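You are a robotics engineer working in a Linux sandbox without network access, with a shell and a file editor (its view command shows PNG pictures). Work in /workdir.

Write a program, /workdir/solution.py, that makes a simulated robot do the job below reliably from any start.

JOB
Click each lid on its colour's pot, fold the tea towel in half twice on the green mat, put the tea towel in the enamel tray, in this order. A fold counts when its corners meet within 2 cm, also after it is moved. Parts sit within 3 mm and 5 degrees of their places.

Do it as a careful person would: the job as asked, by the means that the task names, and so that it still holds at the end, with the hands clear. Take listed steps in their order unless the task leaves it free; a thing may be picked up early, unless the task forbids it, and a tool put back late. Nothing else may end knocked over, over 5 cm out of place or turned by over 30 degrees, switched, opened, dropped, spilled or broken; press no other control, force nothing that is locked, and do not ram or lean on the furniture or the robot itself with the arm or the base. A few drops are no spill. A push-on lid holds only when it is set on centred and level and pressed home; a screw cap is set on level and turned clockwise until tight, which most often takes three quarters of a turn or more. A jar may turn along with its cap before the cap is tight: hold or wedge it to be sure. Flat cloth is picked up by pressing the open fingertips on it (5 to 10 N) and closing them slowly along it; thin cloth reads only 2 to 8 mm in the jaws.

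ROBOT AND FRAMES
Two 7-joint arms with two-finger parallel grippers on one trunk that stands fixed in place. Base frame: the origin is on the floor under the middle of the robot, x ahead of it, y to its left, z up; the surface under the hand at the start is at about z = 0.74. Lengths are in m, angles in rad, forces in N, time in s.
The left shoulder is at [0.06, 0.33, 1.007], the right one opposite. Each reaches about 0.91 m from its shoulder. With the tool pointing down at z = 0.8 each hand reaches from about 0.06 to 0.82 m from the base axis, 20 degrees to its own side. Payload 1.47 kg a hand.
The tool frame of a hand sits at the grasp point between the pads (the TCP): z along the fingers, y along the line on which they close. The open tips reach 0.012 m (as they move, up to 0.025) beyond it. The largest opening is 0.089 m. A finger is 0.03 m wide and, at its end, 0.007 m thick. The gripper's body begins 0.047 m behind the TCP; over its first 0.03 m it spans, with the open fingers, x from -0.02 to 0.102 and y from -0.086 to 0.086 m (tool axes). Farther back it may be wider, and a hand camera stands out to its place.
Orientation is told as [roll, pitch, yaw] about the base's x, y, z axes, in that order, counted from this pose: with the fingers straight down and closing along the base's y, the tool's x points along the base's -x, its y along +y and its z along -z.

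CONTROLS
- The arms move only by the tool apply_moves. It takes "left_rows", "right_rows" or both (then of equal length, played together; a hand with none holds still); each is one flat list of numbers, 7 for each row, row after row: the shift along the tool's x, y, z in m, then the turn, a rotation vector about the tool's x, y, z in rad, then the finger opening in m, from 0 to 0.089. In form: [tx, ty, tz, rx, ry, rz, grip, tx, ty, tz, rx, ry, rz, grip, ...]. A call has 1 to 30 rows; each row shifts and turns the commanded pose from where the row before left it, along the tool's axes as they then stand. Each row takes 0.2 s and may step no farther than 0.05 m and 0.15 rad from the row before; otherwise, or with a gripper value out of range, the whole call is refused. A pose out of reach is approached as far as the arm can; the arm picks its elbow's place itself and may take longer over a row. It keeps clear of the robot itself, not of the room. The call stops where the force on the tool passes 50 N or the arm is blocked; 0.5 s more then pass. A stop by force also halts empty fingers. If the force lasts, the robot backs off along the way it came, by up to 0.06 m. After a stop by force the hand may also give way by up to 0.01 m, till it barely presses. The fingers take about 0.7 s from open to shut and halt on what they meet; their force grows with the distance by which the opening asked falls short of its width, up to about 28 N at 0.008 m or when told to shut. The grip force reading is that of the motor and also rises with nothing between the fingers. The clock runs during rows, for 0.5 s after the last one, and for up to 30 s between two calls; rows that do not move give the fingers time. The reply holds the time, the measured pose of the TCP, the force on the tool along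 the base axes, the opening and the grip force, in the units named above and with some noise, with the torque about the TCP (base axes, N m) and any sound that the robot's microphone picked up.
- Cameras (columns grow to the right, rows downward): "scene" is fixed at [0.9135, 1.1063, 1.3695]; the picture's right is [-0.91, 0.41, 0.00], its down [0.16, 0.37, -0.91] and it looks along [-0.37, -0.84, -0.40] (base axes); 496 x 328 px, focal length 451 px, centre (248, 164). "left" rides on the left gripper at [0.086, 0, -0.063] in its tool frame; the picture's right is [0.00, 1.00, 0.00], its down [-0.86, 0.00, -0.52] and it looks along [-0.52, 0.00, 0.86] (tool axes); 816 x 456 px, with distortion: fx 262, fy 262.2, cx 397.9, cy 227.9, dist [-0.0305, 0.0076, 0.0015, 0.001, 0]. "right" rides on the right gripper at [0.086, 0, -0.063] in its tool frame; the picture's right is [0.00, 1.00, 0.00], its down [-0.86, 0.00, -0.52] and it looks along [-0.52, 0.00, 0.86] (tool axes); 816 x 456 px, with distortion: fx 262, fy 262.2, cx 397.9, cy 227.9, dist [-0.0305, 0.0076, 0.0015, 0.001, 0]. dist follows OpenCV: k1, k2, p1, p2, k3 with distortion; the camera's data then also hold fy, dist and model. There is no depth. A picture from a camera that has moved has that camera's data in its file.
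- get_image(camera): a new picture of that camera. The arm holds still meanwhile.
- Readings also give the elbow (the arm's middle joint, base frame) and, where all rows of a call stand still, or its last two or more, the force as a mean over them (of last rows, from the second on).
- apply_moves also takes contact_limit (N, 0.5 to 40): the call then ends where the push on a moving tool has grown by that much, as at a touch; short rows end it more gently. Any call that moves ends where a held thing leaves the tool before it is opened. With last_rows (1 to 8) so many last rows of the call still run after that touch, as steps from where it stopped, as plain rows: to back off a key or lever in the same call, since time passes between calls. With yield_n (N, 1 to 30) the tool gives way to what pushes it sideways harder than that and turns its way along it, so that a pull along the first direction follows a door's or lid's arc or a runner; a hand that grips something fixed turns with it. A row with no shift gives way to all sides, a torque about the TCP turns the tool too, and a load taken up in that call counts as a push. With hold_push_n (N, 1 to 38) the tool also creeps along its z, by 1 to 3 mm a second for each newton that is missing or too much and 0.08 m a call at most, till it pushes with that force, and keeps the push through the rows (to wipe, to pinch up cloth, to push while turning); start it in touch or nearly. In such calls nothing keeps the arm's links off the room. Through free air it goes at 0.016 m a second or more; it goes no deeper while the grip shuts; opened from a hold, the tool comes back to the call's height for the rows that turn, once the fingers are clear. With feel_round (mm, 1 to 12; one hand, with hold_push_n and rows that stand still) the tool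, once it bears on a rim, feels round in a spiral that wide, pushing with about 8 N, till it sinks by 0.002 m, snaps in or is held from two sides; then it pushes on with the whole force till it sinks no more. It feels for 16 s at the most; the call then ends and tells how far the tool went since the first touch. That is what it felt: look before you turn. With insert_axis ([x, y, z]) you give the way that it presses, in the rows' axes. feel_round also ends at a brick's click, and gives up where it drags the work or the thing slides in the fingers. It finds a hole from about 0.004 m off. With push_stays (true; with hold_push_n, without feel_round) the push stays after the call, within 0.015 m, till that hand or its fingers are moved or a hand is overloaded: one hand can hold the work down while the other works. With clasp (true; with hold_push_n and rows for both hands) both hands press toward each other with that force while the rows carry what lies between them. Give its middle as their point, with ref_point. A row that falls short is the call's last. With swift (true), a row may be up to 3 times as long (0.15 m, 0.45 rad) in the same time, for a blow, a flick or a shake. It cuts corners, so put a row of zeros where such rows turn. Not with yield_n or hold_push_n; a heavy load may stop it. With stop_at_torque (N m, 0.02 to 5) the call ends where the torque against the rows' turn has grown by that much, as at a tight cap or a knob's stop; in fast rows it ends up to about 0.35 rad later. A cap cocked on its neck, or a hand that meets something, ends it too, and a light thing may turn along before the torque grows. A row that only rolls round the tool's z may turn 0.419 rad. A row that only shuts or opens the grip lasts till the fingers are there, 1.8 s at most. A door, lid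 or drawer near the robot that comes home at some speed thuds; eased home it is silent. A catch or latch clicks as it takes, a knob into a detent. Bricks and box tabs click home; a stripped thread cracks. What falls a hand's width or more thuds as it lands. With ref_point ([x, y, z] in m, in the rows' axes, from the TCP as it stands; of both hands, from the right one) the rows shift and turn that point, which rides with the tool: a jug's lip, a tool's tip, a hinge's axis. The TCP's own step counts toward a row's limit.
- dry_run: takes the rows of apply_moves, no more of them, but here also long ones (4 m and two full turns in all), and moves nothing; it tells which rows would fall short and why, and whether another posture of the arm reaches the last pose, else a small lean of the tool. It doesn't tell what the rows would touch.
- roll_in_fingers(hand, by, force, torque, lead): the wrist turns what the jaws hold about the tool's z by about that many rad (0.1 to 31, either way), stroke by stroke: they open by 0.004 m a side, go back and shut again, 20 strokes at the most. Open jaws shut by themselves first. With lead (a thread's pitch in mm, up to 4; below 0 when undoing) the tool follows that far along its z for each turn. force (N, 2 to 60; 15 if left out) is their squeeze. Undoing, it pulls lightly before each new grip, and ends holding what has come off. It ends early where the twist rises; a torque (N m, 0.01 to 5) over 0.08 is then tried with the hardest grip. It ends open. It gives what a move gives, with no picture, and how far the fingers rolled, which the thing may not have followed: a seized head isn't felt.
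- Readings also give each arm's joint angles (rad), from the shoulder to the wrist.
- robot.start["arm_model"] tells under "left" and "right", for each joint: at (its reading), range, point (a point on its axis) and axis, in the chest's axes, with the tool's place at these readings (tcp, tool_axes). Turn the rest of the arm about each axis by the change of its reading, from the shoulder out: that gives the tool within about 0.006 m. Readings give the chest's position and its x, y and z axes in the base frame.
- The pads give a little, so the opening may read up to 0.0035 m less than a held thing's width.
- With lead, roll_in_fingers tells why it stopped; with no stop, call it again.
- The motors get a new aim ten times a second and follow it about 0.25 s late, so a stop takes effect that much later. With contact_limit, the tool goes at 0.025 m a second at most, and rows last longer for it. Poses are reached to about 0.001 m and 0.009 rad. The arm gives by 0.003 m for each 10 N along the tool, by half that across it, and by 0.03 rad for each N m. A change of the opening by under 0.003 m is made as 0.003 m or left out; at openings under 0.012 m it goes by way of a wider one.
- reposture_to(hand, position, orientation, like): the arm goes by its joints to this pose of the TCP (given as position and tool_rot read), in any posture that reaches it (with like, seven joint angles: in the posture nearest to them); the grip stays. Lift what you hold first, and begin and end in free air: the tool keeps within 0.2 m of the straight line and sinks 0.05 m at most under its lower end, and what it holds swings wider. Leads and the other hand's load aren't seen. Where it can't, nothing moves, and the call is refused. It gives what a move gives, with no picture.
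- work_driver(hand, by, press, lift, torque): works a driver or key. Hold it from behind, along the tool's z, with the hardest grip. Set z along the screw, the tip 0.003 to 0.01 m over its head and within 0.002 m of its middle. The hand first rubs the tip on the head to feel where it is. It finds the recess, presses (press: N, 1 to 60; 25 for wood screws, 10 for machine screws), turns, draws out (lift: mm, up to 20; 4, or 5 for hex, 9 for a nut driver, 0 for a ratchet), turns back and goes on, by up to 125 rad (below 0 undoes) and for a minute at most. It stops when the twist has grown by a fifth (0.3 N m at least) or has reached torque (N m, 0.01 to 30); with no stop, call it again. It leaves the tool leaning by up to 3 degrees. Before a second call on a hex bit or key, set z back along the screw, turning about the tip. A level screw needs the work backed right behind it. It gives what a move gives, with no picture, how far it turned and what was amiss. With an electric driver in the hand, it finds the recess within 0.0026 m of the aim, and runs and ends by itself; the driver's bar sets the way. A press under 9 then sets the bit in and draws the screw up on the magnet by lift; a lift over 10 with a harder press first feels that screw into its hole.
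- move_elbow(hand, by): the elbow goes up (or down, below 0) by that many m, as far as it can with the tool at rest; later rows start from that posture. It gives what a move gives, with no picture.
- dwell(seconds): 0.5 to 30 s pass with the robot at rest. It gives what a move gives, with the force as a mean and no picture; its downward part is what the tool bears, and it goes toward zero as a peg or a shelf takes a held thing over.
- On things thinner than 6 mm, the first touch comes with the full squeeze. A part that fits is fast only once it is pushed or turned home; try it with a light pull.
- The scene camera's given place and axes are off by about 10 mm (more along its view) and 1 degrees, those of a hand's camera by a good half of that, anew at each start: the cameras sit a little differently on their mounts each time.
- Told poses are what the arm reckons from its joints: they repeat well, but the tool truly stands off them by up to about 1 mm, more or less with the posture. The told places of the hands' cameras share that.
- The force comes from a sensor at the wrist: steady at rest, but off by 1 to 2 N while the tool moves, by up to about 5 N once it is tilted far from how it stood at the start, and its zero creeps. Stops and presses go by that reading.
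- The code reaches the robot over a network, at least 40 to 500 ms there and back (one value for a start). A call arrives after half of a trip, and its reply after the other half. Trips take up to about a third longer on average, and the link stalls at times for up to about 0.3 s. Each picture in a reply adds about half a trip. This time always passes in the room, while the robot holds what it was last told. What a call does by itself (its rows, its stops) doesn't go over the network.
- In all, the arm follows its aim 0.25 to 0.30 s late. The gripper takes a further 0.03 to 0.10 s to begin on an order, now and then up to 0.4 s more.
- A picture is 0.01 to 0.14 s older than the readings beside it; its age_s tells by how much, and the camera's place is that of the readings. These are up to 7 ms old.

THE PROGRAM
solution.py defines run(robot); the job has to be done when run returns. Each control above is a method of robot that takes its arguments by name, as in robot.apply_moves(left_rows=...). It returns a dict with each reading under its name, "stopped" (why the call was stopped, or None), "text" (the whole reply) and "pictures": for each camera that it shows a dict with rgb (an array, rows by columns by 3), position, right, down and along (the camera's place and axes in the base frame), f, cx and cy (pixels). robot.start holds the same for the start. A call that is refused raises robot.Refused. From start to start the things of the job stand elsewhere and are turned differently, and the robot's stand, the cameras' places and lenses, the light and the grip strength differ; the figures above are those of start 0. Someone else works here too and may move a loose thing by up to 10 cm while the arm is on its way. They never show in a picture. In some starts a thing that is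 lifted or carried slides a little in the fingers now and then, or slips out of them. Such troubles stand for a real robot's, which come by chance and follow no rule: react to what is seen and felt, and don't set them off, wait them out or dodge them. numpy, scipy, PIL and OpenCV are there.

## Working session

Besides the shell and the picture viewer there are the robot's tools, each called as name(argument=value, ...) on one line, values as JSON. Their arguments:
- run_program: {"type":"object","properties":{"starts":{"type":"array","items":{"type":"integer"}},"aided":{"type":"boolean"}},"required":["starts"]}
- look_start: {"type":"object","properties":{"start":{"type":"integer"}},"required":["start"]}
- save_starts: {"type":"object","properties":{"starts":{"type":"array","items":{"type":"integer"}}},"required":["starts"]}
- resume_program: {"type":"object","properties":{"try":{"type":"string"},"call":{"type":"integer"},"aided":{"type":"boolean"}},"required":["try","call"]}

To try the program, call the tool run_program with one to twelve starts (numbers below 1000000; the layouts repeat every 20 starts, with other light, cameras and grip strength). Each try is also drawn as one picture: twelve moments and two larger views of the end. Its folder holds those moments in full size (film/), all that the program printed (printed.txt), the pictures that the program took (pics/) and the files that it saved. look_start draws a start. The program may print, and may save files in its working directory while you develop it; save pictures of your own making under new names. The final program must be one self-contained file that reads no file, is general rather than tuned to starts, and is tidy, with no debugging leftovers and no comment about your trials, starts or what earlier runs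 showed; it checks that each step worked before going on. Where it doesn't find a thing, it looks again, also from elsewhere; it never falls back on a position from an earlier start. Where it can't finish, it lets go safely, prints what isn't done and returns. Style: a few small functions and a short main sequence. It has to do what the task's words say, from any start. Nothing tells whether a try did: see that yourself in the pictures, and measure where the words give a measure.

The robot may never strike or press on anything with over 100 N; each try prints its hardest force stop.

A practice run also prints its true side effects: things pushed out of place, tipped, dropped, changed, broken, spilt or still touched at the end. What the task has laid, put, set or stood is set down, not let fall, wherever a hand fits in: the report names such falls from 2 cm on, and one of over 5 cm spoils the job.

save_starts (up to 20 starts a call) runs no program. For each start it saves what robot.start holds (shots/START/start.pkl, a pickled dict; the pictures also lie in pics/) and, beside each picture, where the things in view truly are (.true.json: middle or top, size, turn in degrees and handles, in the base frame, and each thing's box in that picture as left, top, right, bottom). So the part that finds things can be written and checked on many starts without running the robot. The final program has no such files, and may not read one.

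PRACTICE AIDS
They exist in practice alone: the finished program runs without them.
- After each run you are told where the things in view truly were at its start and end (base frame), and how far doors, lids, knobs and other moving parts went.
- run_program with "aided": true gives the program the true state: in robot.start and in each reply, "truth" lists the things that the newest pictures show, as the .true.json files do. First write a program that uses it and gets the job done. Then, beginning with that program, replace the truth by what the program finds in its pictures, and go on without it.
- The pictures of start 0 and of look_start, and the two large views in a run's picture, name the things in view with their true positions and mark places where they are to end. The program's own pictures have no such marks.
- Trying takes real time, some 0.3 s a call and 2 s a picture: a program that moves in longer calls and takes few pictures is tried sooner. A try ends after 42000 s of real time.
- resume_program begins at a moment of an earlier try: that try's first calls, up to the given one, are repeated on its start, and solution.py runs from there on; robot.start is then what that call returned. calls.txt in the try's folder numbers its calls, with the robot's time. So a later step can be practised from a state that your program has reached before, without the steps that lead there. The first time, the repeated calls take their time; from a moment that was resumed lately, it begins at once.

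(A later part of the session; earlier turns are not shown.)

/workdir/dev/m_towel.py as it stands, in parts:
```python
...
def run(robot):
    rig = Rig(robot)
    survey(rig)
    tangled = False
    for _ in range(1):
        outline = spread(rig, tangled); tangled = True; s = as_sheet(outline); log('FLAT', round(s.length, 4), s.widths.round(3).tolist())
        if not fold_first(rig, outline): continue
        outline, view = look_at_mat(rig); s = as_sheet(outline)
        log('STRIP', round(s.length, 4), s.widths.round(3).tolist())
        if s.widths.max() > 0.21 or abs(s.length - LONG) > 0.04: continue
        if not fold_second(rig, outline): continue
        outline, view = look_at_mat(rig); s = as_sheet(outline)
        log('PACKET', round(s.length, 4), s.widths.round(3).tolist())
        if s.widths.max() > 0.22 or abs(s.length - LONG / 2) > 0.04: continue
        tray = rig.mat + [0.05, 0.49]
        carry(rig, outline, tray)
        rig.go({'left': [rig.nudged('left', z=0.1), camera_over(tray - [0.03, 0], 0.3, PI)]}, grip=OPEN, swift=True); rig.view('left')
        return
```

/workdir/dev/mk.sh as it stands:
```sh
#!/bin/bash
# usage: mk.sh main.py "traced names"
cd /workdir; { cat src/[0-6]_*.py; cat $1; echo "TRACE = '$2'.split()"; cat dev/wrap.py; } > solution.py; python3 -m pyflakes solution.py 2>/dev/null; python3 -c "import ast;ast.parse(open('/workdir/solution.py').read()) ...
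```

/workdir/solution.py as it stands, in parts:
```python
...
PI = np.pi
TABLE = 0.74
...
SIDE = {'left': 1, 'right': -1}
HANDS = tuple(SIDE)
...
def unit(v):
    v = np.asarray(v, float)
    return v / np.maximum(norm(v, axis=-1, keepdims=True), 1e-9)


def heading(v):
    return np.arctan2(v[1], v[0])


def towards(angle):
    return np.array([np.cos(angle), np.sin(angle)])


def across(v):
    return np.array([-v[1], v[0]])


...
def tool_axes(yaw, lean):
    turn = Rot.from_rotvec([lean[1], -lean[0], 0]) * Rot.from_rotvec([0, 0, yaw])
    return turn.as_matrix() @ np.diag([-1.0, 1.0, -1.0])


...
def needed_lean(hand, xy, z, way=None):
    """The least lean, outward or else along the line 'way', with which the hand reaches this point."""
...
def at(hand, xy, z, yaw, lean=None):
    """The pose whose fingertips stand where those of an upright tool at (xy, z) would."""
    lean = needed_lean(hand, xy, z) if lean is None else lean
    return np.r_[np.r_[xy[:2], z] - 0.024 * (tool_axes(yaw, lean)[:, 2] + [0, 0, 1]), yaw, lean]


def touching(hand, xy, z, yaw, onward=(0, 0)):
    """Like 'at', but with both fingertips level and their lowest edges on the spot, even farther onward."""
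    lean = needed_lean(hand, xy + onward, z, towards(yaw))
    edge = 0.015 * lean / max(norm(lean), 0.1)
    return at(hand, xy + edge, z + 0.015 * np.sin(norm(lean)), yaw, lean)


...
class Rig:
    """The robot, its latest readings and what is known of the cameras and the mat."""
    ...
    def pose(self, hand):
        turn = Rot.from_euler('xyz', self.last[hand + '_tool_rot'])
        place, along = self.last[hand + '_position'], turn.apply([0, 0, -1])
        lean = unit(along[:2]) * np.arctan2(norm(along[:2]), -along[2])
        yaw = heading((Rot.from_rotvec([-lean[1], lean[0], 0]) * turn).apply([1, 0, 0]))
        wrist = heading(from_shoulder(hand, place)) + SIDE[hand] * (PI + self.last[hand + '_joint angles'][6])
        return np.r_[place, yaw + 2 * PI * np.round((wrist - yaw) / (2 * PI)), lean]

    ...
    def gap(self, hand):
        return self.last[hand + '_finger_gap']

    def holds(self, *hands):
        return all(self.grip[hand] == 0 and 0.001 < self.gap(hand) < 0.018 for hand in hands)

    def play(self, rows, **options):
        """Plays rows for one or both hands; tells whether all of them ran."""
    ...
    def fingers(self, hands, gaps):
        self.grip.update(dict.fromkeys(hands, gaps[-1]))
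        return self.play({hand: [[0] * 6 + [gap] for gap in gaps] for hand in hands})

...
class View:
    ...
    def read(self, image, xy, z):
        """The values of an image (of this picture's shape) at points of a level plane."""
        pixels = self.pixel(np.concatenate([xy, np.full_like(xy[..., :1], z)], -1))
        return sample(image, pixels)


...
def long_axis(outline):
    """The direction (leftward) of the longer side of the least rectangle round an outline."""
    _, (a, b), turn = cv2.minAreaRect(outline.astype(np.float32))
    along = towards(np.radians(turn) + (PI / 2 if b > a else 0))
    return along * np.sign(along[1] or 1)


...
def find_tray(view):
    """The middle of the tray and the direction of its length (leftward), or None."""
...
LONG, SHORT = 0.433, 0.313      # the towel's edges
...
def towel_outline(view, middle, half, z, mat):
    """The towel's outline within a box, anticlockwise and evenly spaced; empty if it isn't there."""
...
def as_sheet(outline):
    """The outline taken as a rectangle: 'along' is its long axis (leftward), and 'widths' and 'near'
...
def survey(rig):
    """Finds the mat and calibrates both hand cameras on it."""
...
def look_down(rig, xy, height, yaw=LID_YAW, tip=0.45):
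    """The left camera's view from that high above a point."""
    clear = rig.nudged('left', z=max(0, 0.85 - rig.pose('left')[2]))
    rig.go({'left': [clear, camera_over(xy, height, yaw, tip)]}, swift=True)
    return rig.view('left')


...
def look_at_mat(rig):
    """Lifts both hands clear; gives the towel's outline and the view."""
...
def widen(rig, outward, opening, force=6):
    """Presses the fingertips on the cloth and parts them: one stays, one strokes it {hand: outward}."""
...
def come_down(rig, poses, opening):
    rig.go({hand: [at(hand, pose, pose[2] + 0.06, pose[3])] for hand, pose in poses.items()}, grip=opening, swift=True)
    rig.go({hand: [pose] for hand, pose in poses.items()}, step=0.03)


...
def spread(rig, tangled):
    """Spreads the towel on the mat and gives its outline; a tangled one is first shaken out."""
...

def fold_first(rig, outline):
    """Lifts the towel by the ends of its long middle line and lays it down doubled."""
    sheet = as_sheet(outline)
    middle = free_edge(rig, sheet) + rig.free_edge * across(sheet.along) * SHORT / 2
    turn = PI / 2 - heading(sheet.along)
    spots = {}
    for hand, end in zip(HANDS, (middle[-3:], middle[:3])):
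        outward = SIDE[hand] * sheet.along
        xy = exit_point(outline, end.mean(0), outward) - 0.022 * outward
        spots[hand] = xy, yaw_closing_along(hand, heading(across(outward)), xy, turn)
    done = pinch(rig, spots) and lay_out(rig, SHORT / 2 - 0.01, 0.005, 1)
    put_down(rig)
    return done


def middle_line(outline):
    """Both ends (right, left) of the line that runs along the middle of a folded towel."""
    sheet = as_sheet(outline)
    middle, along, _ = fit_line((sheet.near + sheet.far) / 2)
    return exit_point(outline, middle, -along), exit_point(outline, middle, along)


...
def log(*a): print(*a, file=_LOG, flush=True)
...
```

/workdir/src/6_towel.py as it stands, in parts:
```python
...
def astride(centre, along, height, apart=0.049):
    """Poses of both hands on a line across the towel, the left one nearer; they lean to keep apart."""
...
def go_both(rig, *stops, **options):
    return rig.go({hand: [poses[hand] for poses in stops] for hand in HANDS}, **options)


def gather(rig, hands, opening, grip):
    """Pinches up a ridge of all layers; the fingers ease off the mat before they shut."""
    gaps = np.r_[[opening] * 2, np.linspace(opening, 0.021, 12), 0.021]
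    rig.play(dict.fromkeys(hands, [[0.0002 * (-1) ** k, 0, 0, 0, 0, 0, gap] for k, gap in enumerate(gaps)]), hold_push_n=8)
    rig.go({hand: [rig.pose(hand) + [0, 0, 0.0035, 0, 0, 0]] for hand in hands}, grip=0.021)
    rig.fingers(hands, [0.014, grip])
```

```bash
cd /workdir; cat > dev/m_a.py <<'E'
Y = np.array([0, 1.0]); ORDER = [0, 1, 2, 3]
def C4(rig): return np.array([x for x in rig.last['truth'] if x['name'] == 'tea towel'][0]['own_corners'])[ORDER]
def mm(v): return np.round(1e3 * np.asarray(v)).astype(int).tolist()
def worst(rig):
    C = C4(rig); return max(norm(a - b) for a in C for b in C)
def st(rig, tag):
    C = C4(rig); p = (rig.pose('left') + rig.pose('right')) / 2
    log('L', tag, 'back', mm(p[1] - C[:, 1]), 'side', mm(C[:, 0] - p[0]), 'below', mm(p[2] - C[:, 2]), 'max', mm(worst(rig)), 'at', mm(C[0, :2]), 'gaps', [rig.gap(h) for h in HANDS])
def rel(rig, tag):
    C = C4(rig); m = C.mean(0)
    log('L', tag, 'along', mm((m - C)[:, 1]), 'side', mm((C - m)[:, 0]), 'z', mm(C[:, 2] - 0.74), 'max', mm(worst(rig)), 'at', mm(m[:2]), 'gap', rig.gap('left'))
def park(rig, hand): rig.go({hand: [at(hand, (0.35, 0.47 * SIDE[hand]), 1.05, SIDE[hand] * PI)]}, swift=True)
def landings(rig, W, along):
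    origin = np.array([max(W[0], 0.49), min(-0.21, rig.mat[1] + 0.07) + (0.02 if W[0] > 0.55 else 0)]); log('L origin', origin)
    P = lambda s, h, lat=0: astride(origin + [lat, s], Y, h)
    def go(*way, step): return go_both(rig, *[P(*w) for w in way], step=step)
    def A(): return C4(rig)[:, 1] - origin[1]
    def skew():
        C = C4(rig); return C[:2, 0].mean() - C[2:, 0].mean()
    go_both(rig, astride(W, along, 0.09), astride((W + origin - 0.03 * Y) / 2, along, 0.19)); st(rig, 'lifted')
    paths = {'plant': [(-0.035, 0.25), (-0.03, 0.232), (0, 0.222), (0.018, 0.195)], 'slant': [(-0.02, 0.25), (0.03, 0.205), (0.045, 0.18)]}
    skews = []
    plan = [('plant', ''), ('slant', ''), ('plant', 'steer'), ('slant', 'steer'), ('plant', 'ff'), ('slant', 'ff'), ('slant', 'knock'), ('plant', 'knock')] + [('slant', 'ff'), ('plant', 'ff')] * 2
    for n, (name, how) in enumerate(plan):
        tag = '%d %s %s' % (n, name, how); path = paths[name]
        if n: go((0.06, 0.17), step=0.045)
        go(path[0], step=0.04); rig.play({h: [[0] * 6 + [rig.grip[h]]] * 4 for h in HANDS}); st(rig, tag + ' hang')
        if not rig.holds(*HANDS): return False
        if n < 2: rig.view('left')
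        go(*path[1:], step=0.012); st(rig, tag + ' touch'); rig.view('left')
        if n < 2: rig.view('right')
        b = A()[:2].mean(); lat = np.mean(skews[:4]) if how == 'ff' else 0
        go((max(b + 0.055, path[-1][0] + 0.02), 0.153, lat), (b + 0.127, 0.118, lat), step=0.02); st(rig, tag + ' pre'); rig.view('left')
        s = b + 0.127; s = s + np.clip(A()[:2].mean() + 0.003 - A()[3], 0, 0.03)
        if how == 'steer': lat = skew()
        if how != 'ff': skews.append(skew())
        if how == 'knock':
            go((s + 0.015, 0.118), step=0.012); st(rig, tag + ' over'); rig.view('left'); rig.view('right')
            b = A()[:2].mean(); s += 0.015 + b + 0.003 - A()[3]; lat = skew()
            go((b + 0.06, 0.17, lat / 2), (b + 0.025, 0.2, lat), step=0.025); st(rig, tag + ' up')
            go((b + 0.03, 0.183, lat), (b + 0.055, 0.153, lat), (s, 0.118, lat), step=0.02)
        else:
            go((s, 0.118, lat), step=0.012)
        st(rig, tag + ' MID lat %d' % (1e3 * lat)); rig.view('left')
        if n < 4: rig.view('right')
        go((s + 0.017, 0.07, lat), (s + 0.026, 0.04, lat), step=0.02); st(rig, tag + ' DOWN')
        if n >= 7 and (worst(rig) < 0.013 or n == len(plan) - 1): break
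    rig.view('left')
    rig.fingers(HANDS, [0.028]); go((s + 0.026, 0.085, lat), step=0.015); st(rig, 'released')
    go_both(rig, astride(origin + [lat, s], Y, 0.17, 0.12), swift=True); rig.view('left'); rig.view('right')
    return True
def carry_test(rig):
    look_at_mat(rig); park(rig, 'right'); rel(rig, 'packet')
    c = C4(rig).mean(0)[:2]
    look_down(rig, c + [0.06, 0.05], 0.22); look_down(rig, c + [0.03, 0.03], 0.2, PI)
    found = find_tray(look_down(rig, rig.mat + [0.05, 0.49], 0.36)); log('L tray', found, rig.mat + [0.05, 0.49])
    tray = found[0] if found else rig.mat + [0.05, 0.49]
    target = np.array([tray[0], rig.mat[1] + 0.22]); K = c + [0.078, 0.145]; shift = (target - K) / 2
    spot = c + [0.108, 0.095]; pose = touching('left', spot, TABLE + 0.03, PI, shift)
    come_down(rig, {'left': pose}, 0.085)
    n = int(norm(shift) / 0.008) + 1; step = np.r_[shift / n, 0] @ tool_axes(pose[3], pose[4:])
    rig.play({'left': [[0.0002 * (-1) ** k, 0, 0, 0, 0, 0, 0.085] for k in range(5)]}, hold_push_n=4); rel(rig, 'pressed')
    rig.play({'left': [[*step, 0, 0, 0, 0.085]] * n}, hold_push_n=4); rel(rig, 'SLID %s' % mm(shift))
    rig.go({'left': [rig.pose('left') + [0, 0, 0.06, 0, 0, 0]]}); rel(rig, 'off')
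    c = C4(rig).mean(0)[:2]; v = look_down(rig, c + [0.06, 0.05], 0.22)
    outline = towel_outline(v, c + [0.08, 0.1], np.array([0.15, 0.18]), TABLE + 0.004, rig.mat); along = long_axis(outline); log('L along', along)
    K = c + 0.145 * along - 0.078 * across(along); yaw = heading(along) + PI / 2
    lean = max((needed_lean('left', p, 0.84, towards(yaw)) for p in (K, target, tray)), key=norm); edge = 0.015 * lean / max(norm(lean), 0.1); log('L lean', lean)
    H = lambda xy, h, yaw=PI: at('left', xy + edge, TABLE + h + 0.015 * np.sin(norm(lean)), yaw, lean)
    def go(*way, step, **kw): return rig.go({'left': [H(*w) for w in way]}, step=step, **kw)
    come_down(rig, {'left': H(K, 0.033, yaw)}, 0.064); gather(rig, ['left'], 0.064, 0); rel(rig, 'shut'); rig.view('left')
    go((K, 0.04, yaw), (target, 0.04), step=0.015); rel(rig, 'LOW %s' % mm(target - K)); rig.view('left')
    go((target + 0.01 * Y, 0.06), (target + 0.06 * Y, 0.1), step=0.025); rel(rig, 'lift'); rig.view('left')
    F = 0.013
    go((tray - 0.1 * Y, 0.1), (tray + 0.035 * Y, F + 0.07), step=0.03); rel(rig, 'in'); rig.view('left')
    go((tray + 0.035 * Y, F + 0.058), (tray + 0.01 * Y, F + 0.036), (tray + 0.03 * Y, F + 0.034), step=0.012); rel(rig, 'down')
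    widen(rig, {'left': -Y}, 0.064, 3.5); rel(rig, 'OFF')
    look_down(rig, tray - [0.03, 0.06], 0.22); look_down(rig, tray, 0.3, PI)
def run(robot):
    rig = Rig(robot); survey(rig); tangled = False
    for attempt in range(2):
        outline = spread(rig, tangled); tangled = True; s = as_sheet(outline); log('L FLAT', round(s.length, 4), mm(s.widths))
        if not fold_first(rig, outline): continue
        for k in range(3):
            outline, view = look_at_mat(rig); s = as_sheet(outline); log('L STRIP', round(s.length, 4), mm(s.widths))
            if s.widths.max() > 0.185 or abs(s.length - LONG) > 0.03: break
            right, left = middle_line(outline); along = unit(left - right); W = (left + right) / 2 - 0.0145 * along
            ORDER[:] = range(4); C = C4(rig); i = np.argsort(-C[:, 1]); B, T = i[:2], i[2:]
            ORDER[:] = [*B[np.argsort(-C[B, 2])], *T[np.argsort(C[T, 2])]]; C = C4(rig)
            log('L W', mm(W), 'way', heading(along), 'order', ORDER, 'along', mm((C[:, :2] - W) @ along), 'side', mm((W - C[:, :2]) @ across(along)), 'z', mm(C[:, 2] - 0.74))
            go_both(rig, astride(W, towards(heading(along) - 0.4), 0.18, 0.135), astride(W, along, 0.08), swift=True, grip=0.076)
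            rig.view('left'); rig.view('right')
            go_both(rig, astride(W, along, 0.027), step=0.03)
            gather(rig, HANDS, 0.076, 0.006); st(rig, 'shut')
            if all(0.003 < rig.gap(h) < 0.008 for h in HANDS) or k == 2:
                if landings(rig, W, along): carry_test(rig)
                return
            widen(rig, dict.fromkeys(HANDS, np.zeros(2)), 0.08)
            go_both(rig, astride(W, along, 0.16, 0.135), swift=True)
E
dev/mk.sh dev/m_a.py "calibrate best_pair lay_out drag_out smoothed lies_flat pinch_tips fold_first"; cat > /tmp/t.py <<'E'
import re
s=open('/workdir/solution.py').read()
s=s.replace("rig = Rig(robot); survey(rig); tangled = False","rig = Rig(robot); rig.mat=np.array([0.45,-0.22]); tangled = False").replace("outline = spread(rig, tangled);","outline = look_at_mat(rig)[0];").replace("if not fold_first(rig, outline): continue","fold_first(rig, outline)")
open('/tmp/sol_t.py','w').write(s)
E
python3 /tmp/t.py; sed 's#/workdir/solution.py#/tmp/sol_t.py#' dev/fake.py > /tmp/fake2.py; ls runs/017_start17/*.pkl | tail -8; grep -n -E "STRIP|shot0" runs/017_start17/log.txt | tail -12 | cut -c1-200
```

```text
runs/017_start17/shot008_right.pkl
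runs/017_start17/shot009_right.pkl
runs/017_start17/shot010_right.pkl
runs/017_start17/shot011_right.pkl
runs/017_start17/shot012_right.pkl
runs/017_start17/shot013_right.pkl
runs/017_start17/shot014_right.pkl
runs/017_start17/shot015_left.pkl
13:  #8 shot005_left [[0.323, -0.362, 0.741], [0.451, -0.472, 0.743], [0.372, -0.424, 0.793], [0.21, -0.346, 0.741]] open 0.25 d [114, 105, 168, 187, 94, 271]
14:  #9 shot006_right [[0.323, -0.362, 0.741], [0.451, -0.472, 0.743], [0.372, -0.424, 0.793], [0.21, -0.346, 0.741]] open 0.25 d [114, 105, 168, 187, 94, 271]
16:  #11 shot007_left [[0.323, -0.362, 0.741], [0.451, -0.472, 0.743], [0.372, -0.424, 0.793], [0.21, -0.346, 0.741]] open 0.25 d [114, 105, 168, 187, 94, 271]
17:  #12 shot008_right [[0.323, -0.362, 0.741], [0.451, -0.472, 0.743], [0.372, -0.424, 0.793], [0.21, -0.346, 0.741]] open 0.25 d [114, 105, 168, 187, 94, 271]
25:  #14 shot009_right [[0.323, -0.362, 0.741], [0.451, -0.472, 0.743], [0.372, -0.424, 0.793], [0.21, -0.346, 0.741]] open 0.25 d [114, 105, 168, 187, 94, 271]
38:  #23 shot010_right [[0.4, -0.104, 0.741], [0.449, -0.522, 0.764], [0.435, -0.401, 0.741], [0.523, -0.041, 0.745]] open 0.51 d [138, 123, 421, 370, 299, 487]
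52:  #33 shot011_right [[0.347, 0.004, 0.753], [0.34, -0.423, 0.753], [0.504, -0.469, 0.742], [0.65, -0.059, 0.741]] open 0.82 d [309, 170, 427, 435, 498, 478]
66:  #43 shot012_right [[0.348, 0.009, 0.748], [0.347, -0.407, 0.741], [0.652, -0.426, 0.742], [0.655, 0.008, 0.741]] open 1.00 d [307, 305, 416, 434, 530, 516]
82:  #53 shot013_right [[0.38, 0.02, 0.745], [0.38, -0.406, 0.742], [0.381, -0.417, 0.741], [0.383, 0.018, 0.743]] open 0.51 d [4, 11, 426, 435, 437, 424]
83:STRIP 0.438 [0.154, 0.158, 0.156, 0.156, 0.156, 0.156, 0.156, 0.156, 0.158, 0.159, 0.16, 0.16, 0.158, 0.158, 0.158, 0.158, 0.158, 0.158, 0.158, 0.16, 0.158]
100:  #66 shot014_right [[0.393, -0.213, 0.741], [0.393, -0.223, 0.742], [0.402, -0.255, 0.741], [0.402, -0.219, 0.741]] open 0.27 d [10, 33, 10, 36, 42, 9]
115:  #76 shot015_left [[0.416, 0.193, 0.754], [0.401, 0.205, 0.754], [0.418, 0.157, 0.754], [0.417, 0.193, 0.756]] open 0.27 d [2, 50, 19, 36, 36, 20]
```

```bash
cd /workdir; GAP=0.005 timeout 300 python3 /tmp/fake2.py /workdir/runs/017_start17/shot013_right.pkl 2>&1 | tail -8; grep -E "^L|Error|Trace" /tmp/fake/log.txt | cut -c1-150 | (head -12; echo ...; tail -18); grep -c "#" /tmp/fake/log.txt; grep "t=" /tmp/fake/log.txt | tail -1 | cut -c1-50; sed -n 1,60p dev/l0.py
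```

```text
WRIST left -3.6949807166464455
WRIST left -3.728345502548536
WRIST left -3.770431053057575
WRIST left -3.694817397066683
WRIST left -3.728182182968774
WRIST left -3.7702677334778127
fake run ended
L FLAT 0.4329 [152, 156, 155, 154, 154, 154, 154, 155, 156, 158, 158, 158, 158, 156, 156, 156, 156, 156, 156, 158, 158]
L STRIP 0.4329 [152, 156, 155, 154, 154, 154, 154, 155, 156, 158, 158, 158, 158, 156, 156, 156, 156, 156, 156, 158, 158]
L W [445, -210] way 1.5706449627983186 order [np.int64(0), np.int64(3), np.int64(2), np.int64(1)] along [230, 228, -207, -196] side [-66, -63, -64, -6
L shut back [-230, -228, 206, 196] side [-65, -62, -64, -65] below [28, 30, 32, 31] max 437 at [380, 20] gaps [np.float64(0.006), np.float64(0.006)]
L origin [ 0.49 -0.21]
L lifted back [-245, -243, 192, 181] side [-88, -85, -87, -88] below [188, 190, 192, 191] max 437 at [380, 20] gaps [np.float64(0.006), np.float64(0.0
L 0 plant  hang back [-265, -263, 172, 161] side [-110, -107, -109, -110] below [248, 250, 252, 251] max 437 at [380, 20] gaps [np.float64(0.006), np.
L 0 plant  touch back [-212, -210, 225, 214] side [-110, -107, -109, -110] below [193, 195, 197, 196] max 437 at [380, 20] gaps [np.float64(0.006), np
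L 0 plant  pre back [126, 128, 563, 552] side [-110, -107, -109, -110] below [116, 118, 120, 119] max 437 at [380, 20] gaps [np.float64(0.006), np.flo
L 0 plant  MID lat 0 back [156, 158, 593, 582] side [-110, -107, -109, -110] below [116, 118, 120, 119] max 437 at [380, 20] gaps [np.float64(0.006), 
L 0 plant  DOWN back [182, 184, 619, 608] side [-110, -107, -109, -110] below [38, 40, 42, 41] max 437 at [380, 20] gaps [np.float64(0.006), np.float6
L 1 slant  hang back [-250, -248, 187, 176] side [-110, -107, -109, -110] below [248, 250, 252, 251] max 437 at [380, 20] gaps [np.float64(0.006), np.
...
L 11 plant ff touch back [-212, -210, 225, 214] side [-110, -107, -109, -110] below [193, 195, 197, 196] max 437 at [380, 20] gaps [np.float64(0.006),
L 11 plant ff pre back [126, 128, 563, 552] side [-111, -108, -110, -111] below [116, 118, 120, 119] max 437 at [380, 20] gaps [np.float64(0.006), np.
L 11 plant ff MID lat 1 back [156, 158, 593, 582] side [-111, -108, -110, -111] below [116, 118, 120, 119] max 437 at [380, 20] gaps [np.float64(0.006
L 11 plant ff DOWN back [182, 184, 619, 608] side [-111, -108, -110, -111] below [38, 40, 42, 41] max 437 at [380, 20] gaps [np.float64(0.006), np.flo
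L released back [182, 184, 619, 608] side [-111, -108, -110, -111] below [83, 85, 87, 86] max 437 at [380, 20] gaps [np.float64(0.028), np.float64(0.0
L packet along [-216, -214, 221, 210] side [-1, 2, 0, -1] z [5, 3, 1, 2] max 437 at [381, -196] gap 0.089
L tray None [0.5  0.27]
L pressed along [-216, -214, 221, 210] side [-1, 2, 0, -1] z [5, 3, 1, 2] max 437 at [381, -196] gap 0.085
L SLID [20, 26] along [-216, -214, 221, 210] side [-1, 2, 0, -1] z [5, 3, 1, 2] max 437 at [381, -196] gap 0.085
L off along [-216, -214, 221, 210] side [-1, 2, 0, -1] z [5, 3, 1, 2] max 437 at [381, -196] gap 0.085
L along [6.123234e-17 1.000000e+00]
L lean [ 0. -0.]
L shut along [-216, -214, 221, 210] side [-1, 2, 0, -1] z [5, 3, 1, 2] max 437 at [381, -196] gap 0.005
L LOW [41, 51] along [-216, -214, 221, 210] side [-1, 2, 0, -1] z [5, 3, 1, 2] max 437 at [381, -196] gap 0.005
L lift along [-216, -214, 221, 210] side [-1, 2, 0, -1] z [5, 3, 1, 2] max 437 at [381, -196] gap 0.005
L in along [-216, -214, 221, 210] side [-1, 2, 0, -1] z [5, 3, 1, 2] max 437 at [381, -196] gap 0.005
L down along [-216, -214, 221, 210] side [-1, 2, 0, -1] z [5, 3, 1, 2] max 437 at [381, -196] gap 0.005
L OFF along [-216, -214, 221, 210] side [-1, 2, 0, -1] z [5, 3, 1, 2] max 437 at [381, -196] gap 0.064
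198
  #197 t=355.8 real 0 l [0.45, 0.27, 0.9459] [0.0,
import sys,glob,pickle,time,os; sys.path.insert(0,'/workdir/dev')
import numpy as np
for f in sorted(glob.glob('/workdir/src/[0-6]_*.py')): exec(compile(open(f).read(),f,'exec'))
np.set_printoptions(precision=2,suppress=True,linewidth=220,sign=' ')
class R0:
    def __init__(s,st): s.start=st
def load(d,n,ncal):
    s=int(d.split('start')[1]); st=pickle.load(open(f'/workdir/shots/{s}/start.pkl','rb'))
    rig=Rig(R0(st)); V=[(h,st['pictures'][h]) for h in HANDS]; TT=[]
    for f in sorted(glob.glob(f'/workdir/runs/{d}/shot*.pkl'))[:n]:
        r=pickle.load(open(f,'rb')); h=f.split('_')[-1][:-4]
        if h=='scene': continue
        V.append((h,r['pictures'][h])); TT+=r['truth']
    cf=f'/tmp/cal_{d}_{ncal}.pkl'
    if os.path.exists(cf): rig.mount,rig.cast,rig.mat=pickle.load(open(cf,'rb'))
    else:
        calibrate(rig,[(h,View(p,np.zeros(6),0)) for h,p in V[:ncal+2]]); pickle.dump((rig.mount,rig.cast,rig.mat),open(cf,'wb'))
    V=[(h,View(p,rig.mount[h],rig.cast[h])) for h,p in V]
    mat=np.array([t for t in TT if t['name']=='green mat'][0]['top'])
    L={tuple(t['centre']):t['tilt'] for t in TT if t['name']=='pot lid'}
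    L=dict(zip(('pink','black','green','red','white'),sorted(L.items(),key=lambda a:a[0][1])))
    P={c:mat[:2]+[-0.115,0.49+k*0.056] for c,k in zip(('pink','black','green','red','white'),(0,2,-1,-2,1))}
    return rig,V,mat,L,P
```

```bash
cd /workdir; sed -i "s/b = A()\[:2\].mean(); lat/b = np.clip(A()[:2].mean(), -0.06, 0.05); lat/; s/b = A()\[:2\].mean(); s += 0.015 + b + 0.003 - A()\[3\]; lat = skew()/b = np.clip(A()[:2].mean(), -0.06, 0.05); s += 0.015 + np.clip(b + 0.003 - A()[3], -0.04, 0.02); lat = skew()/; s/('plant', 'ff')\] \* 2/('plant', 'ff')]/; s/C = C4(rig); return C\[:2, 0\].mean() - C\[2:, 0\].mean()/C = C4(rig); return np.clip(C[:2, 0].mean() - C[2:, 0].mean(), -0.03, 0.03)/" dev/m_a.py; sed -i "s/\[rig.gap(h) for h in HANDS\])/[float(rig.gap(h)) for h in HANDS])/" dev/m_a.py; dev/mk.sh dev/m_a.py "calibrate best_pair lay_out drag_out smoothed lies_flat pinch_tips fold_first"; python3 /tmp/t.py;  GAP=0.005 timeout 300 python3 /tmp/fake2.py /workdir/runs/017_start17/shot013_right.pkl 2>&1 | tail -8; grep "t=" /tmp/fake/log.txt | tail -1 | cut -c1-50
# spread logic dry check on a heap picture and a flat picture
for n in 009 011 012; do sed 's/rig = Rig(robot); survey(rig); tangled = False/rig = Rig(robot); rig.mat=np.array([0.45,-0.22]); tangled = False/' solution.py > /tmp/sol_t.py; GAP=0.005 timeout 300 python3 /tmp/fake2.py /workdir/runs/017_start17/shot${n}_right.pkl 2>&1 | sort | uniq -c | tail -4; grep -E "^[<>U]" /tmp/fake/log.txt | cut -c1-110 | head -12; done
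```

```text
fake run ended
  #175 t=241.4 real 0 l [0.45, 0.27, 0.9459] [0.0,
      1 fake run ended
> lies_flat <(439, 2)>
< lies_flat False
> best_pair <(439, 2)>, ((55, [0.1961, -0.4163], [0.973, -0.2309], 0.2692, 0.0000, [0.5171, -0.8559]), (100, [
< best_pair None
> drag_out (239, [0.4439, -0.4684], [-0.9888, -0.1492], 0.7451, 0.5910, [-0.7644, 0.6447])
> pinch_tips {right: (239, [0.4439, -0.4684], [-0.9888, -0.1492], 0.7451, 0.5910, [-0.7644, 0.6447])}, 1.4211
< pinch_tips True
< drag_out None
> lies_flat <(439, 2)>
< lies_flat False
> best_pair <(439, 2)>, ((55, [0.1961, -0.4163], [0.973, -0.2309], 0.2692, 0.0000, [0.5171, -0.8559]), (100, [
< best_pair None
      1 fake run ended
> lies_flat <(681, 2)>
< lies_flat False
> best_pair <(681, 2)>, ((49, [0.3352, -0.4241], [0.5812, 0.8138], 0.8253, 0.8547, [-0.0803, 0.9968]), (138, [
< best_pair {left: (512, [0.3392, 0.0045], [0.538, -0.843], 1.0000, 0.8519, [-0.1568, -0.9876]), right: (49, [
> pinch_tips {left: (512, [0.3392, 0.0045], [0.538, -0.843], 1.0000, 0.8519, [-0.1568, -0.9876]), right: (49, 
< pinch_tips True
> lay_out 0.2830, 0.0100, -1
< lay_out True
> lies_flat <(681, 2)>
< lies_flat False
> best_pair <(681, 2)>, ((49, [0.3352, -0.4241], [0.5812, 0.8138], 0.8253, 0.8547, [-0.0803, 0.9968]), (138, [
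< best_pair {left: (512, [0.3392, 0.0045], [0.538, -0.843], 1.0000, 0.8519, [-0.1568, -0.9876]), right: (49, [
      1 fake run ended
> lies_flat <(738, 2)>
< lies_flat True
> smoothed <(738, 2)>
> lies_flat <(738, 2)>
< lies_flat True
> lies_flat <(738, 2)>
< lies_flat True
> lies_flat <(738, 2)>
< lies_flat True
< smoothed None
> lies_flat <(738, 2)>
< lies_flat True
```

run_program(starts=[129,134,127,121,125,126], aided=true)

```text
start 129: the program ran to its end; ended at 394 s after 245 calls; force stops 0; side effects: none; picture: runs/067_start129/film.png
truly, at the start (base frame, m): pot lid middle [0.407, 0.109, 0.757], turned -90.0 degrees; pot lid middle [0.407, 0.293, 0.757], turned -90.0 degrees; pot lid middle [0.382, 0.009, 0.754], turned -22.0 degrees; pot lid middle [0.407, 0.17, 0.757], turned -90.0 degrees; pot lid middle [0.407, 0.232, 0.757], turned -90.0 degrees; tea towel middle [0.476, -0.511, 0.762], its own corners [[0.499, -0.46, 0.741], [0.525, -0.644, 0.743], [0.503, -0.571, 0.791], [0.409, -0.383, 0.741]], 27% lying open; green mat top [0.6, -0.32, 0.74], turned 90.0 degrees; enamel tray top [0.65, 0.17, 0.753], turned -90.0 degrees; finger paint set middle [0.485, 0.17, 0.769], turned -90.0 degrees; finger paint board middle [0.575, 0.17, 0.744], turned -90.0 degrees; enamel tray middle [0.65, 0.17, 0.761], turned -90.0 degrees
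truly, at the end (base frame, m): pot lid middle [0.407, 0.109, 0.757], turned -90.0 degrees; pot lid middle [0.406, 0.294, 0.757], turned -90.0 degrees; pot lid middle [0.379, 0.019, 0.754], turned -29.0 degrees; pot lid middle [0.407, 0.171, 0.757], turned -90.0 degrees; pot lid middle [0.407, 0.232, 0.757], turned -90.0 degrees; tea towel middle [0.644, 0.129, 0.761], its own corners [[0.578, 0.035, 0.766], [0.574, 0.026, 0.76], [0.54, 0.031, 0.754], [0.579, 0.06, 0.763]], 27% lying open; green mat top [0.6, -0.32, 0.74], turned 90.0 degrees; enamel tray top [0.65, 0.171, 0.753], turned -90.0 degrees; enamel tray middle [0.65, 0.171, 0.761], turned -90.0 degrees; finger paint board middle [0.575, 0.171, 0.744], turned -90.0 degrees; finger paint set middle [0.485, 0.171, 0.769], turned -90.0 degrees; drying rack middle [0.68, 0.515, 0.754], turned -90.0 degrees

start 134: the program ran to its end; ended at 331 s after 125 calls; force stops 0; side effects: paint towel is still touched; picture: runs/067_start134/film.png
truly, at the start (base frame, m): pot lid middle [0.557, 0.259, 0.757], turned -90.0 degrees; pot lid middle [0.554, 0.477, 0.757], turned 95.0 degrees; pot lid middle [0.557, 0.197, 0.757], turned -90.0 degrees; pot lid middle [0.557, 0.32, 0.757], turned -90.0 degrees; pot lid middle [0.557, 0.382, 0.757], turned -90.0 degrees; tea towel middle [0.632, -0.327, 0.759], its own corners [[0.641, -0.278, 0.741], [0.734, -0.42, 0.744], [0.678, -0.372, 0.801], [0.515, -0.228, 0.741]], 30% lying open; green mat top [0.75, -0.17, 0.74], turned 90.0 degrees; enamel tray top [0.8, 0.32, 0.753], turned -90.0 degrees; finger paint set middle [0.635, 0.32, 0.769], turned -90.0 degrees; finger paint board middle [0.725, 0.32, 0.744], turned -90.0 degrees
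truly, at the end (base frame, m): pot lid middle [0.557, 0.259, 0.757], turned -90.0 degrees; pot lid middle [0.554, 0.477, 0.757], turned 95.0 degrees; pot lid middle [0.557, 0.197, 0.757], turned -90.0 degrees; pot lid middle [0.557, 0.32, 0.757], turned -90.0 degrees; pot lid middle [0.557, 0.382, 0.757], turned -90.0 degrees; tea towel middle [0.723, -0.136, 0.745], its own corners [[0.572, -0.021, 0.741], [0.757, -0.378, 0.763], [0.582, -0.259, 0.741], [0.775, 0.088, 0.766]], 55% lying open; green mat top [0.75, -0.17, 0.74], turned 90.0 degrees; enamel tray top [0.8, 0.32, 0.753], turned -90.0 degrees; enamel tray middle [0.8, 0.32, 0.761], turned -90.0 degrees; finger paint board middle [0.725, 0.32, 0.744], turned -90.0 degrees; finger paint set middle [0.635, 0.32, 0.769], turned -90.0 degrees

start 127: the program ran to its end; ended at 508 s after 291 calls; force stops 0; side effects: none; picture: runs/067_start127/film.png
truly, at the start (base frame, m): pot lid middle [0.457, 0.258, 0.757], turned -90.0 degrees; pot lid middle [0.457, 0.443, 0.757], turned -90.0 degrees; pot lid middle [0.426, 0.163, 0.753], turned -18.0 degrees; pot lid middle [0.457, 0.32, 0.757], turned -90.0 degrees; pot lid middle [0.457, 0.382, 0.757], turned -90.0 degrees; tea towel middle [0.53, -0.377, 0.761], its own corners [[0.554, -0.338, 0.741], [0.603, -0.498, 0.742], [0.552, -0.426, 0.784], [0.441, -0.274, 0.741]], 25% lying open; green mat top [0.65, -0.17, 0.74], turned 90.0 degrees; enamel tray top [0.7, 0.32, 0.753], turned -90.0 degrees; finger paint set middle [0.535, 0.32, 0.769], turned -90.0 degrees; finger paint board middle [0.625, 0.32, 0.744], turned -90.0 degrees
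truly, at the end (base frame, m): pot lid middle [0.457, 0.258, 0.757], turned -90.0 degrees; pot lid middle [0.457, 0.443, 0.757], turned -90.0 degrees; pot lid middle [0.426, 0.163, 0.753], turned -18.0 degrees; pot lid middle [0.457, 0.32, 0.757], turned -90.0 degrees; pot lid middle [0.457, 0.382, 0.757], turned -90.0 degrees; tea towel middle [0.684, 0.297, 0.762], its own corners [[0.621, 0.214, 0.765], [0.593, 0.251, 0.76], [0.589, 0.254, 0.761], [0.601, 0.193, 0.754]], 23% lying open; green mat top [0.65, -0.17, 0.74], turned 90.0 degrees; enamel tray top [0.7, 0.32, 0.753], turned -90.0 degrees; enamel tray middle [0.7, 0.32, 0.761], turned -90.0 degrees; finger paint board middle [0.625, 0.32, 0.744], turned -90.0 degrees; finger paint set middle [0.535, 0.32, 0.769], turned -90.0 degrees; drying rack middle [0.73, 0.665, 0.754], turned -90.0 degrees

start 121: the program ran to its end; ended at 432 s after 251 calls; force stops 0; side effects: none; picture: runs/067_start121/film.png
truly, at the start (base frame, m): pot lid middle [0.407, 0.208, 0.757], turned -90.0 degrees; pot lid middle [0.39, 0.431, 0.754], turned 35.0 degrees; pot lid middle [0.364, 0.133, 0.754], turned 26.0 degrees; pot lid middle [0.407, 0.27, 0.757], turned -90.0 degrees; pot lid middle [0.407, 0.332, 0.757], turned -90.0 degrees; tea towel middle [0.472, -0.37, 0.763], its own corners [[0.468, -0.334, 0.741], [0.554, -0.488, 0.745], [0.518, -0.411, 0.796], [0.357, -0.278, 0.743]], 25% lying open; green mat top [0.6, -0.22, 0.74], turned 90.0 degrees; enamel tray top [0.65, 0.27, 0.753], turned -90.0 degrees; finger paint set middle [0.485, 0.27, 0.769], turned -90.0 degrees; finger paint board middle [0.575, 0.27, 0.744], turned -90.0 degrees; enamel tray middle [0.65, 0.27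, 0.761], turned -90.0 degrees
truly, at the end (base frame, m): pot lid middle [0.407, 0.208, 0.757], turned -90.0 degrees; pot lid middle [0.39, 0.431, 0.754], turned 35.0 degrees; pot lid middle [0.364, 0.133, 0.754], turned 26.0 degrees; pot lid middle [0.407, 0.27, 0.757], turned -90.0 degrees; pot lid middle [0.407, 0.332, 0.757], turned -90.0 degrees; tea towel middle [0.646, 0.23, 0.758], its own corners [[0.58, 0.124, 0.774], [0.588, 0.146, 0.778], [0.571, 0.152, 0.762], [0.591, 0.124, 0.766]], 26% lying open; green mat top [0.6, -0.22, 0.74], turned 90.0 degrees; enamel tray top [0.65, 0.27, 0.753], turned -90.0 degrees; enamel tray middle [0.65, 0.27, 0.761], turned -90.0 degrees; finger paint board middle [0.575, 0.27, 0.744], turned -90.0 degrees; finger paint set middle [0.485, 0.27, 0.769], turned -90.0 degrees; drying rack middle [0.68, 0.615, 0.754], turned -90.0 degrees

start 125: the program ran to its end; ended at 504 s after 260 calls; force stops 0; side effects: none; picture: runs/067_start125/film.png
truly, at the start (base frame, m): pot lid middle [0.357, 0.259, 0.757], turned -90.0 degrees; pot lid middle [0.332, 0.445, 0.757], turned 28.0 degrees; pot lid middle [0.363, 0.15, 0.754], turned 25.0 degrees; pot lid middle [0.357, 0.32, 0.757], turned -90.0 degrees; pot lid middle [0.357, 0.382, 0.757], turned -90.0 degrees; tea towel middle [0.393, -0.35, 0.759], its own corners [[0.399, -0.3, 0.741], [0.481, -0.451, 0.743], [0.429, -0.399, 0.791], [0.298, -0.243, 0.741]], 29% lying open; green mat top [0.55, -0.17, 0.74], turned 90.0 degrees; enamel tray top [0.6, 0.32, 0.753], turned -90.0 degrees; finger paint set middle [0.435, 0.32, 0.769], turned -90.0 degrees; finger paint board middle [0.525, 0.32, 0.744], turned -90.0 degrees; enamel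 tray middle [0.6, 0.32, 0.761], turned -90.0 degrees; drying rack middle [0.63, 0.665, 0.754], turned -90.0 degrees
truly, at the end (base frame, m): pot lid middle [0.357, 0.259, 0.757], turned -90.0 degrees; pot lid middle [0.332, 0.445, 0.757], turned 28.0 degrees; pot lid middle [0.363, 0.15, 0.754], turned 25.0 degrees; pot lid middle [0.357, 0.32, 0.757], turned -90.0 degrees; pot lid middle [0.357, 0.382, 0.757], turned -90.0 degrees; tea towel middle [0.6, 0.228, 0.762], its own corners [[0.542, 0.101, 0.741], [0.579, 0.211, 0.774], [0.54, 0.214, 0.76], [0.539, 0.124, 0.741]], 25% lying open; green mat top [0.55, -0.17, 0.74], turned 90.0 degrees; enamel tray top [0.6, 0.32, 0.753], turned -90.0 degrees; enamel tray middle [0.6, 0.32, 0.761], turned -90.0 degrees; finger paint board middle [0.525, 0.32, 0.744], turned -90.0 degrees; finger paint set middle [0.435, 0.32, 0.769], turned -90.0 degrees; drying rack middle [0.63, 0.665, 0.754], turned -90.0 degrees

start 126: the program ran to its end; ended at 357 s after 131 calls; force stops 0; side effects: none; picture: runs/067_start126/film.png
truly, at the start (base frame, m): pot lid middle [0.307, 0.308, 0.757], turned -90.0 degrees; pot lid middle [0.292, 0.534, 0.755], turned 75.0 degrees; pot lid middle [0.32, 0.232, 0.757], turned 96.0 degrees; pot lid middle [0.307, 0.37, 0.757], turned -90.0 degrees; pot lid middle [0.293, 0.451, 0.757], turned 31.0 degrees; tea towel middle [0.357, -0.312, 0.76], its own corners [[0.37, -0.263, 0.741], [0.459, -0.404, 0.742], [0.392, -0.336, 0.8], [0.237, -0.236, 0.741]], 29% lying open; green mat top [0.5, -0.12, 0.74], turned 90.0 degrees; enamel tray top [0.55, 0.37, 0.753], turned -90.0 degrees; finger paint set middle [0.385, 0.37, 0.769], turned -90.0 degrees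; finger paint board middle [0.475, 0.37, 0.744], turned -90.0 degrees; enamel tray middle [0.55, 0.37, 0.761], turned -90.0 degrees; drying rack middle [0.58, 0.715, 0.754], turned -90.0 degrees
truly, at the end (base frame, m): pot lid middle [0.307, 0.308, 0.757], turned -90.0 degrees; pot lid middle [0.292, 0.534, 0.755], turned 75.0 degrees; pot lid middle [0.32, 0.232, 0.757], turned 96.0 degrees; pot lid middle [0.307, 0.37, 0.757], turned -90.0 degrees; pot lid middle [0.293, 0.451, 0.757], turned 31.0 degrees; tea towel middle [0.608, -0.117, 0.75], its own corners [[0.569, -0.051, 0.741], [0.481, -0.232, 0.741], [0.658, -0.317, 0.741], [0.694, 0.032, 0.741]], 39% lying open; green mat top [0.5, -0.12, 0.74], turned 90.0 degrees; enamel tray top [0.55, 0.37, 0.753], turned -90.0 degrees; enamel tray middle [0.55, 0.37, 0.761], turned -90.0 degrees; finger paint board middle [0.475, 0.37, 0.744], turned -90.0 degrees; pink t-shirt middle [0.749, -0.161, 0.437], its own corners (two of the hem, then the upper outer ends) [[0.661, -0.169, 0.407], [0.734, -0.157, 0.407], [0.794, -0.26, 0.406], [0.69, -0.085, 0.406]], the middle of its top edge [0.836, -0.184, 0.407], 21% lying open; finger paint set middle [0.385, 0.37, 0.769], turned -90.0 degrees
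```

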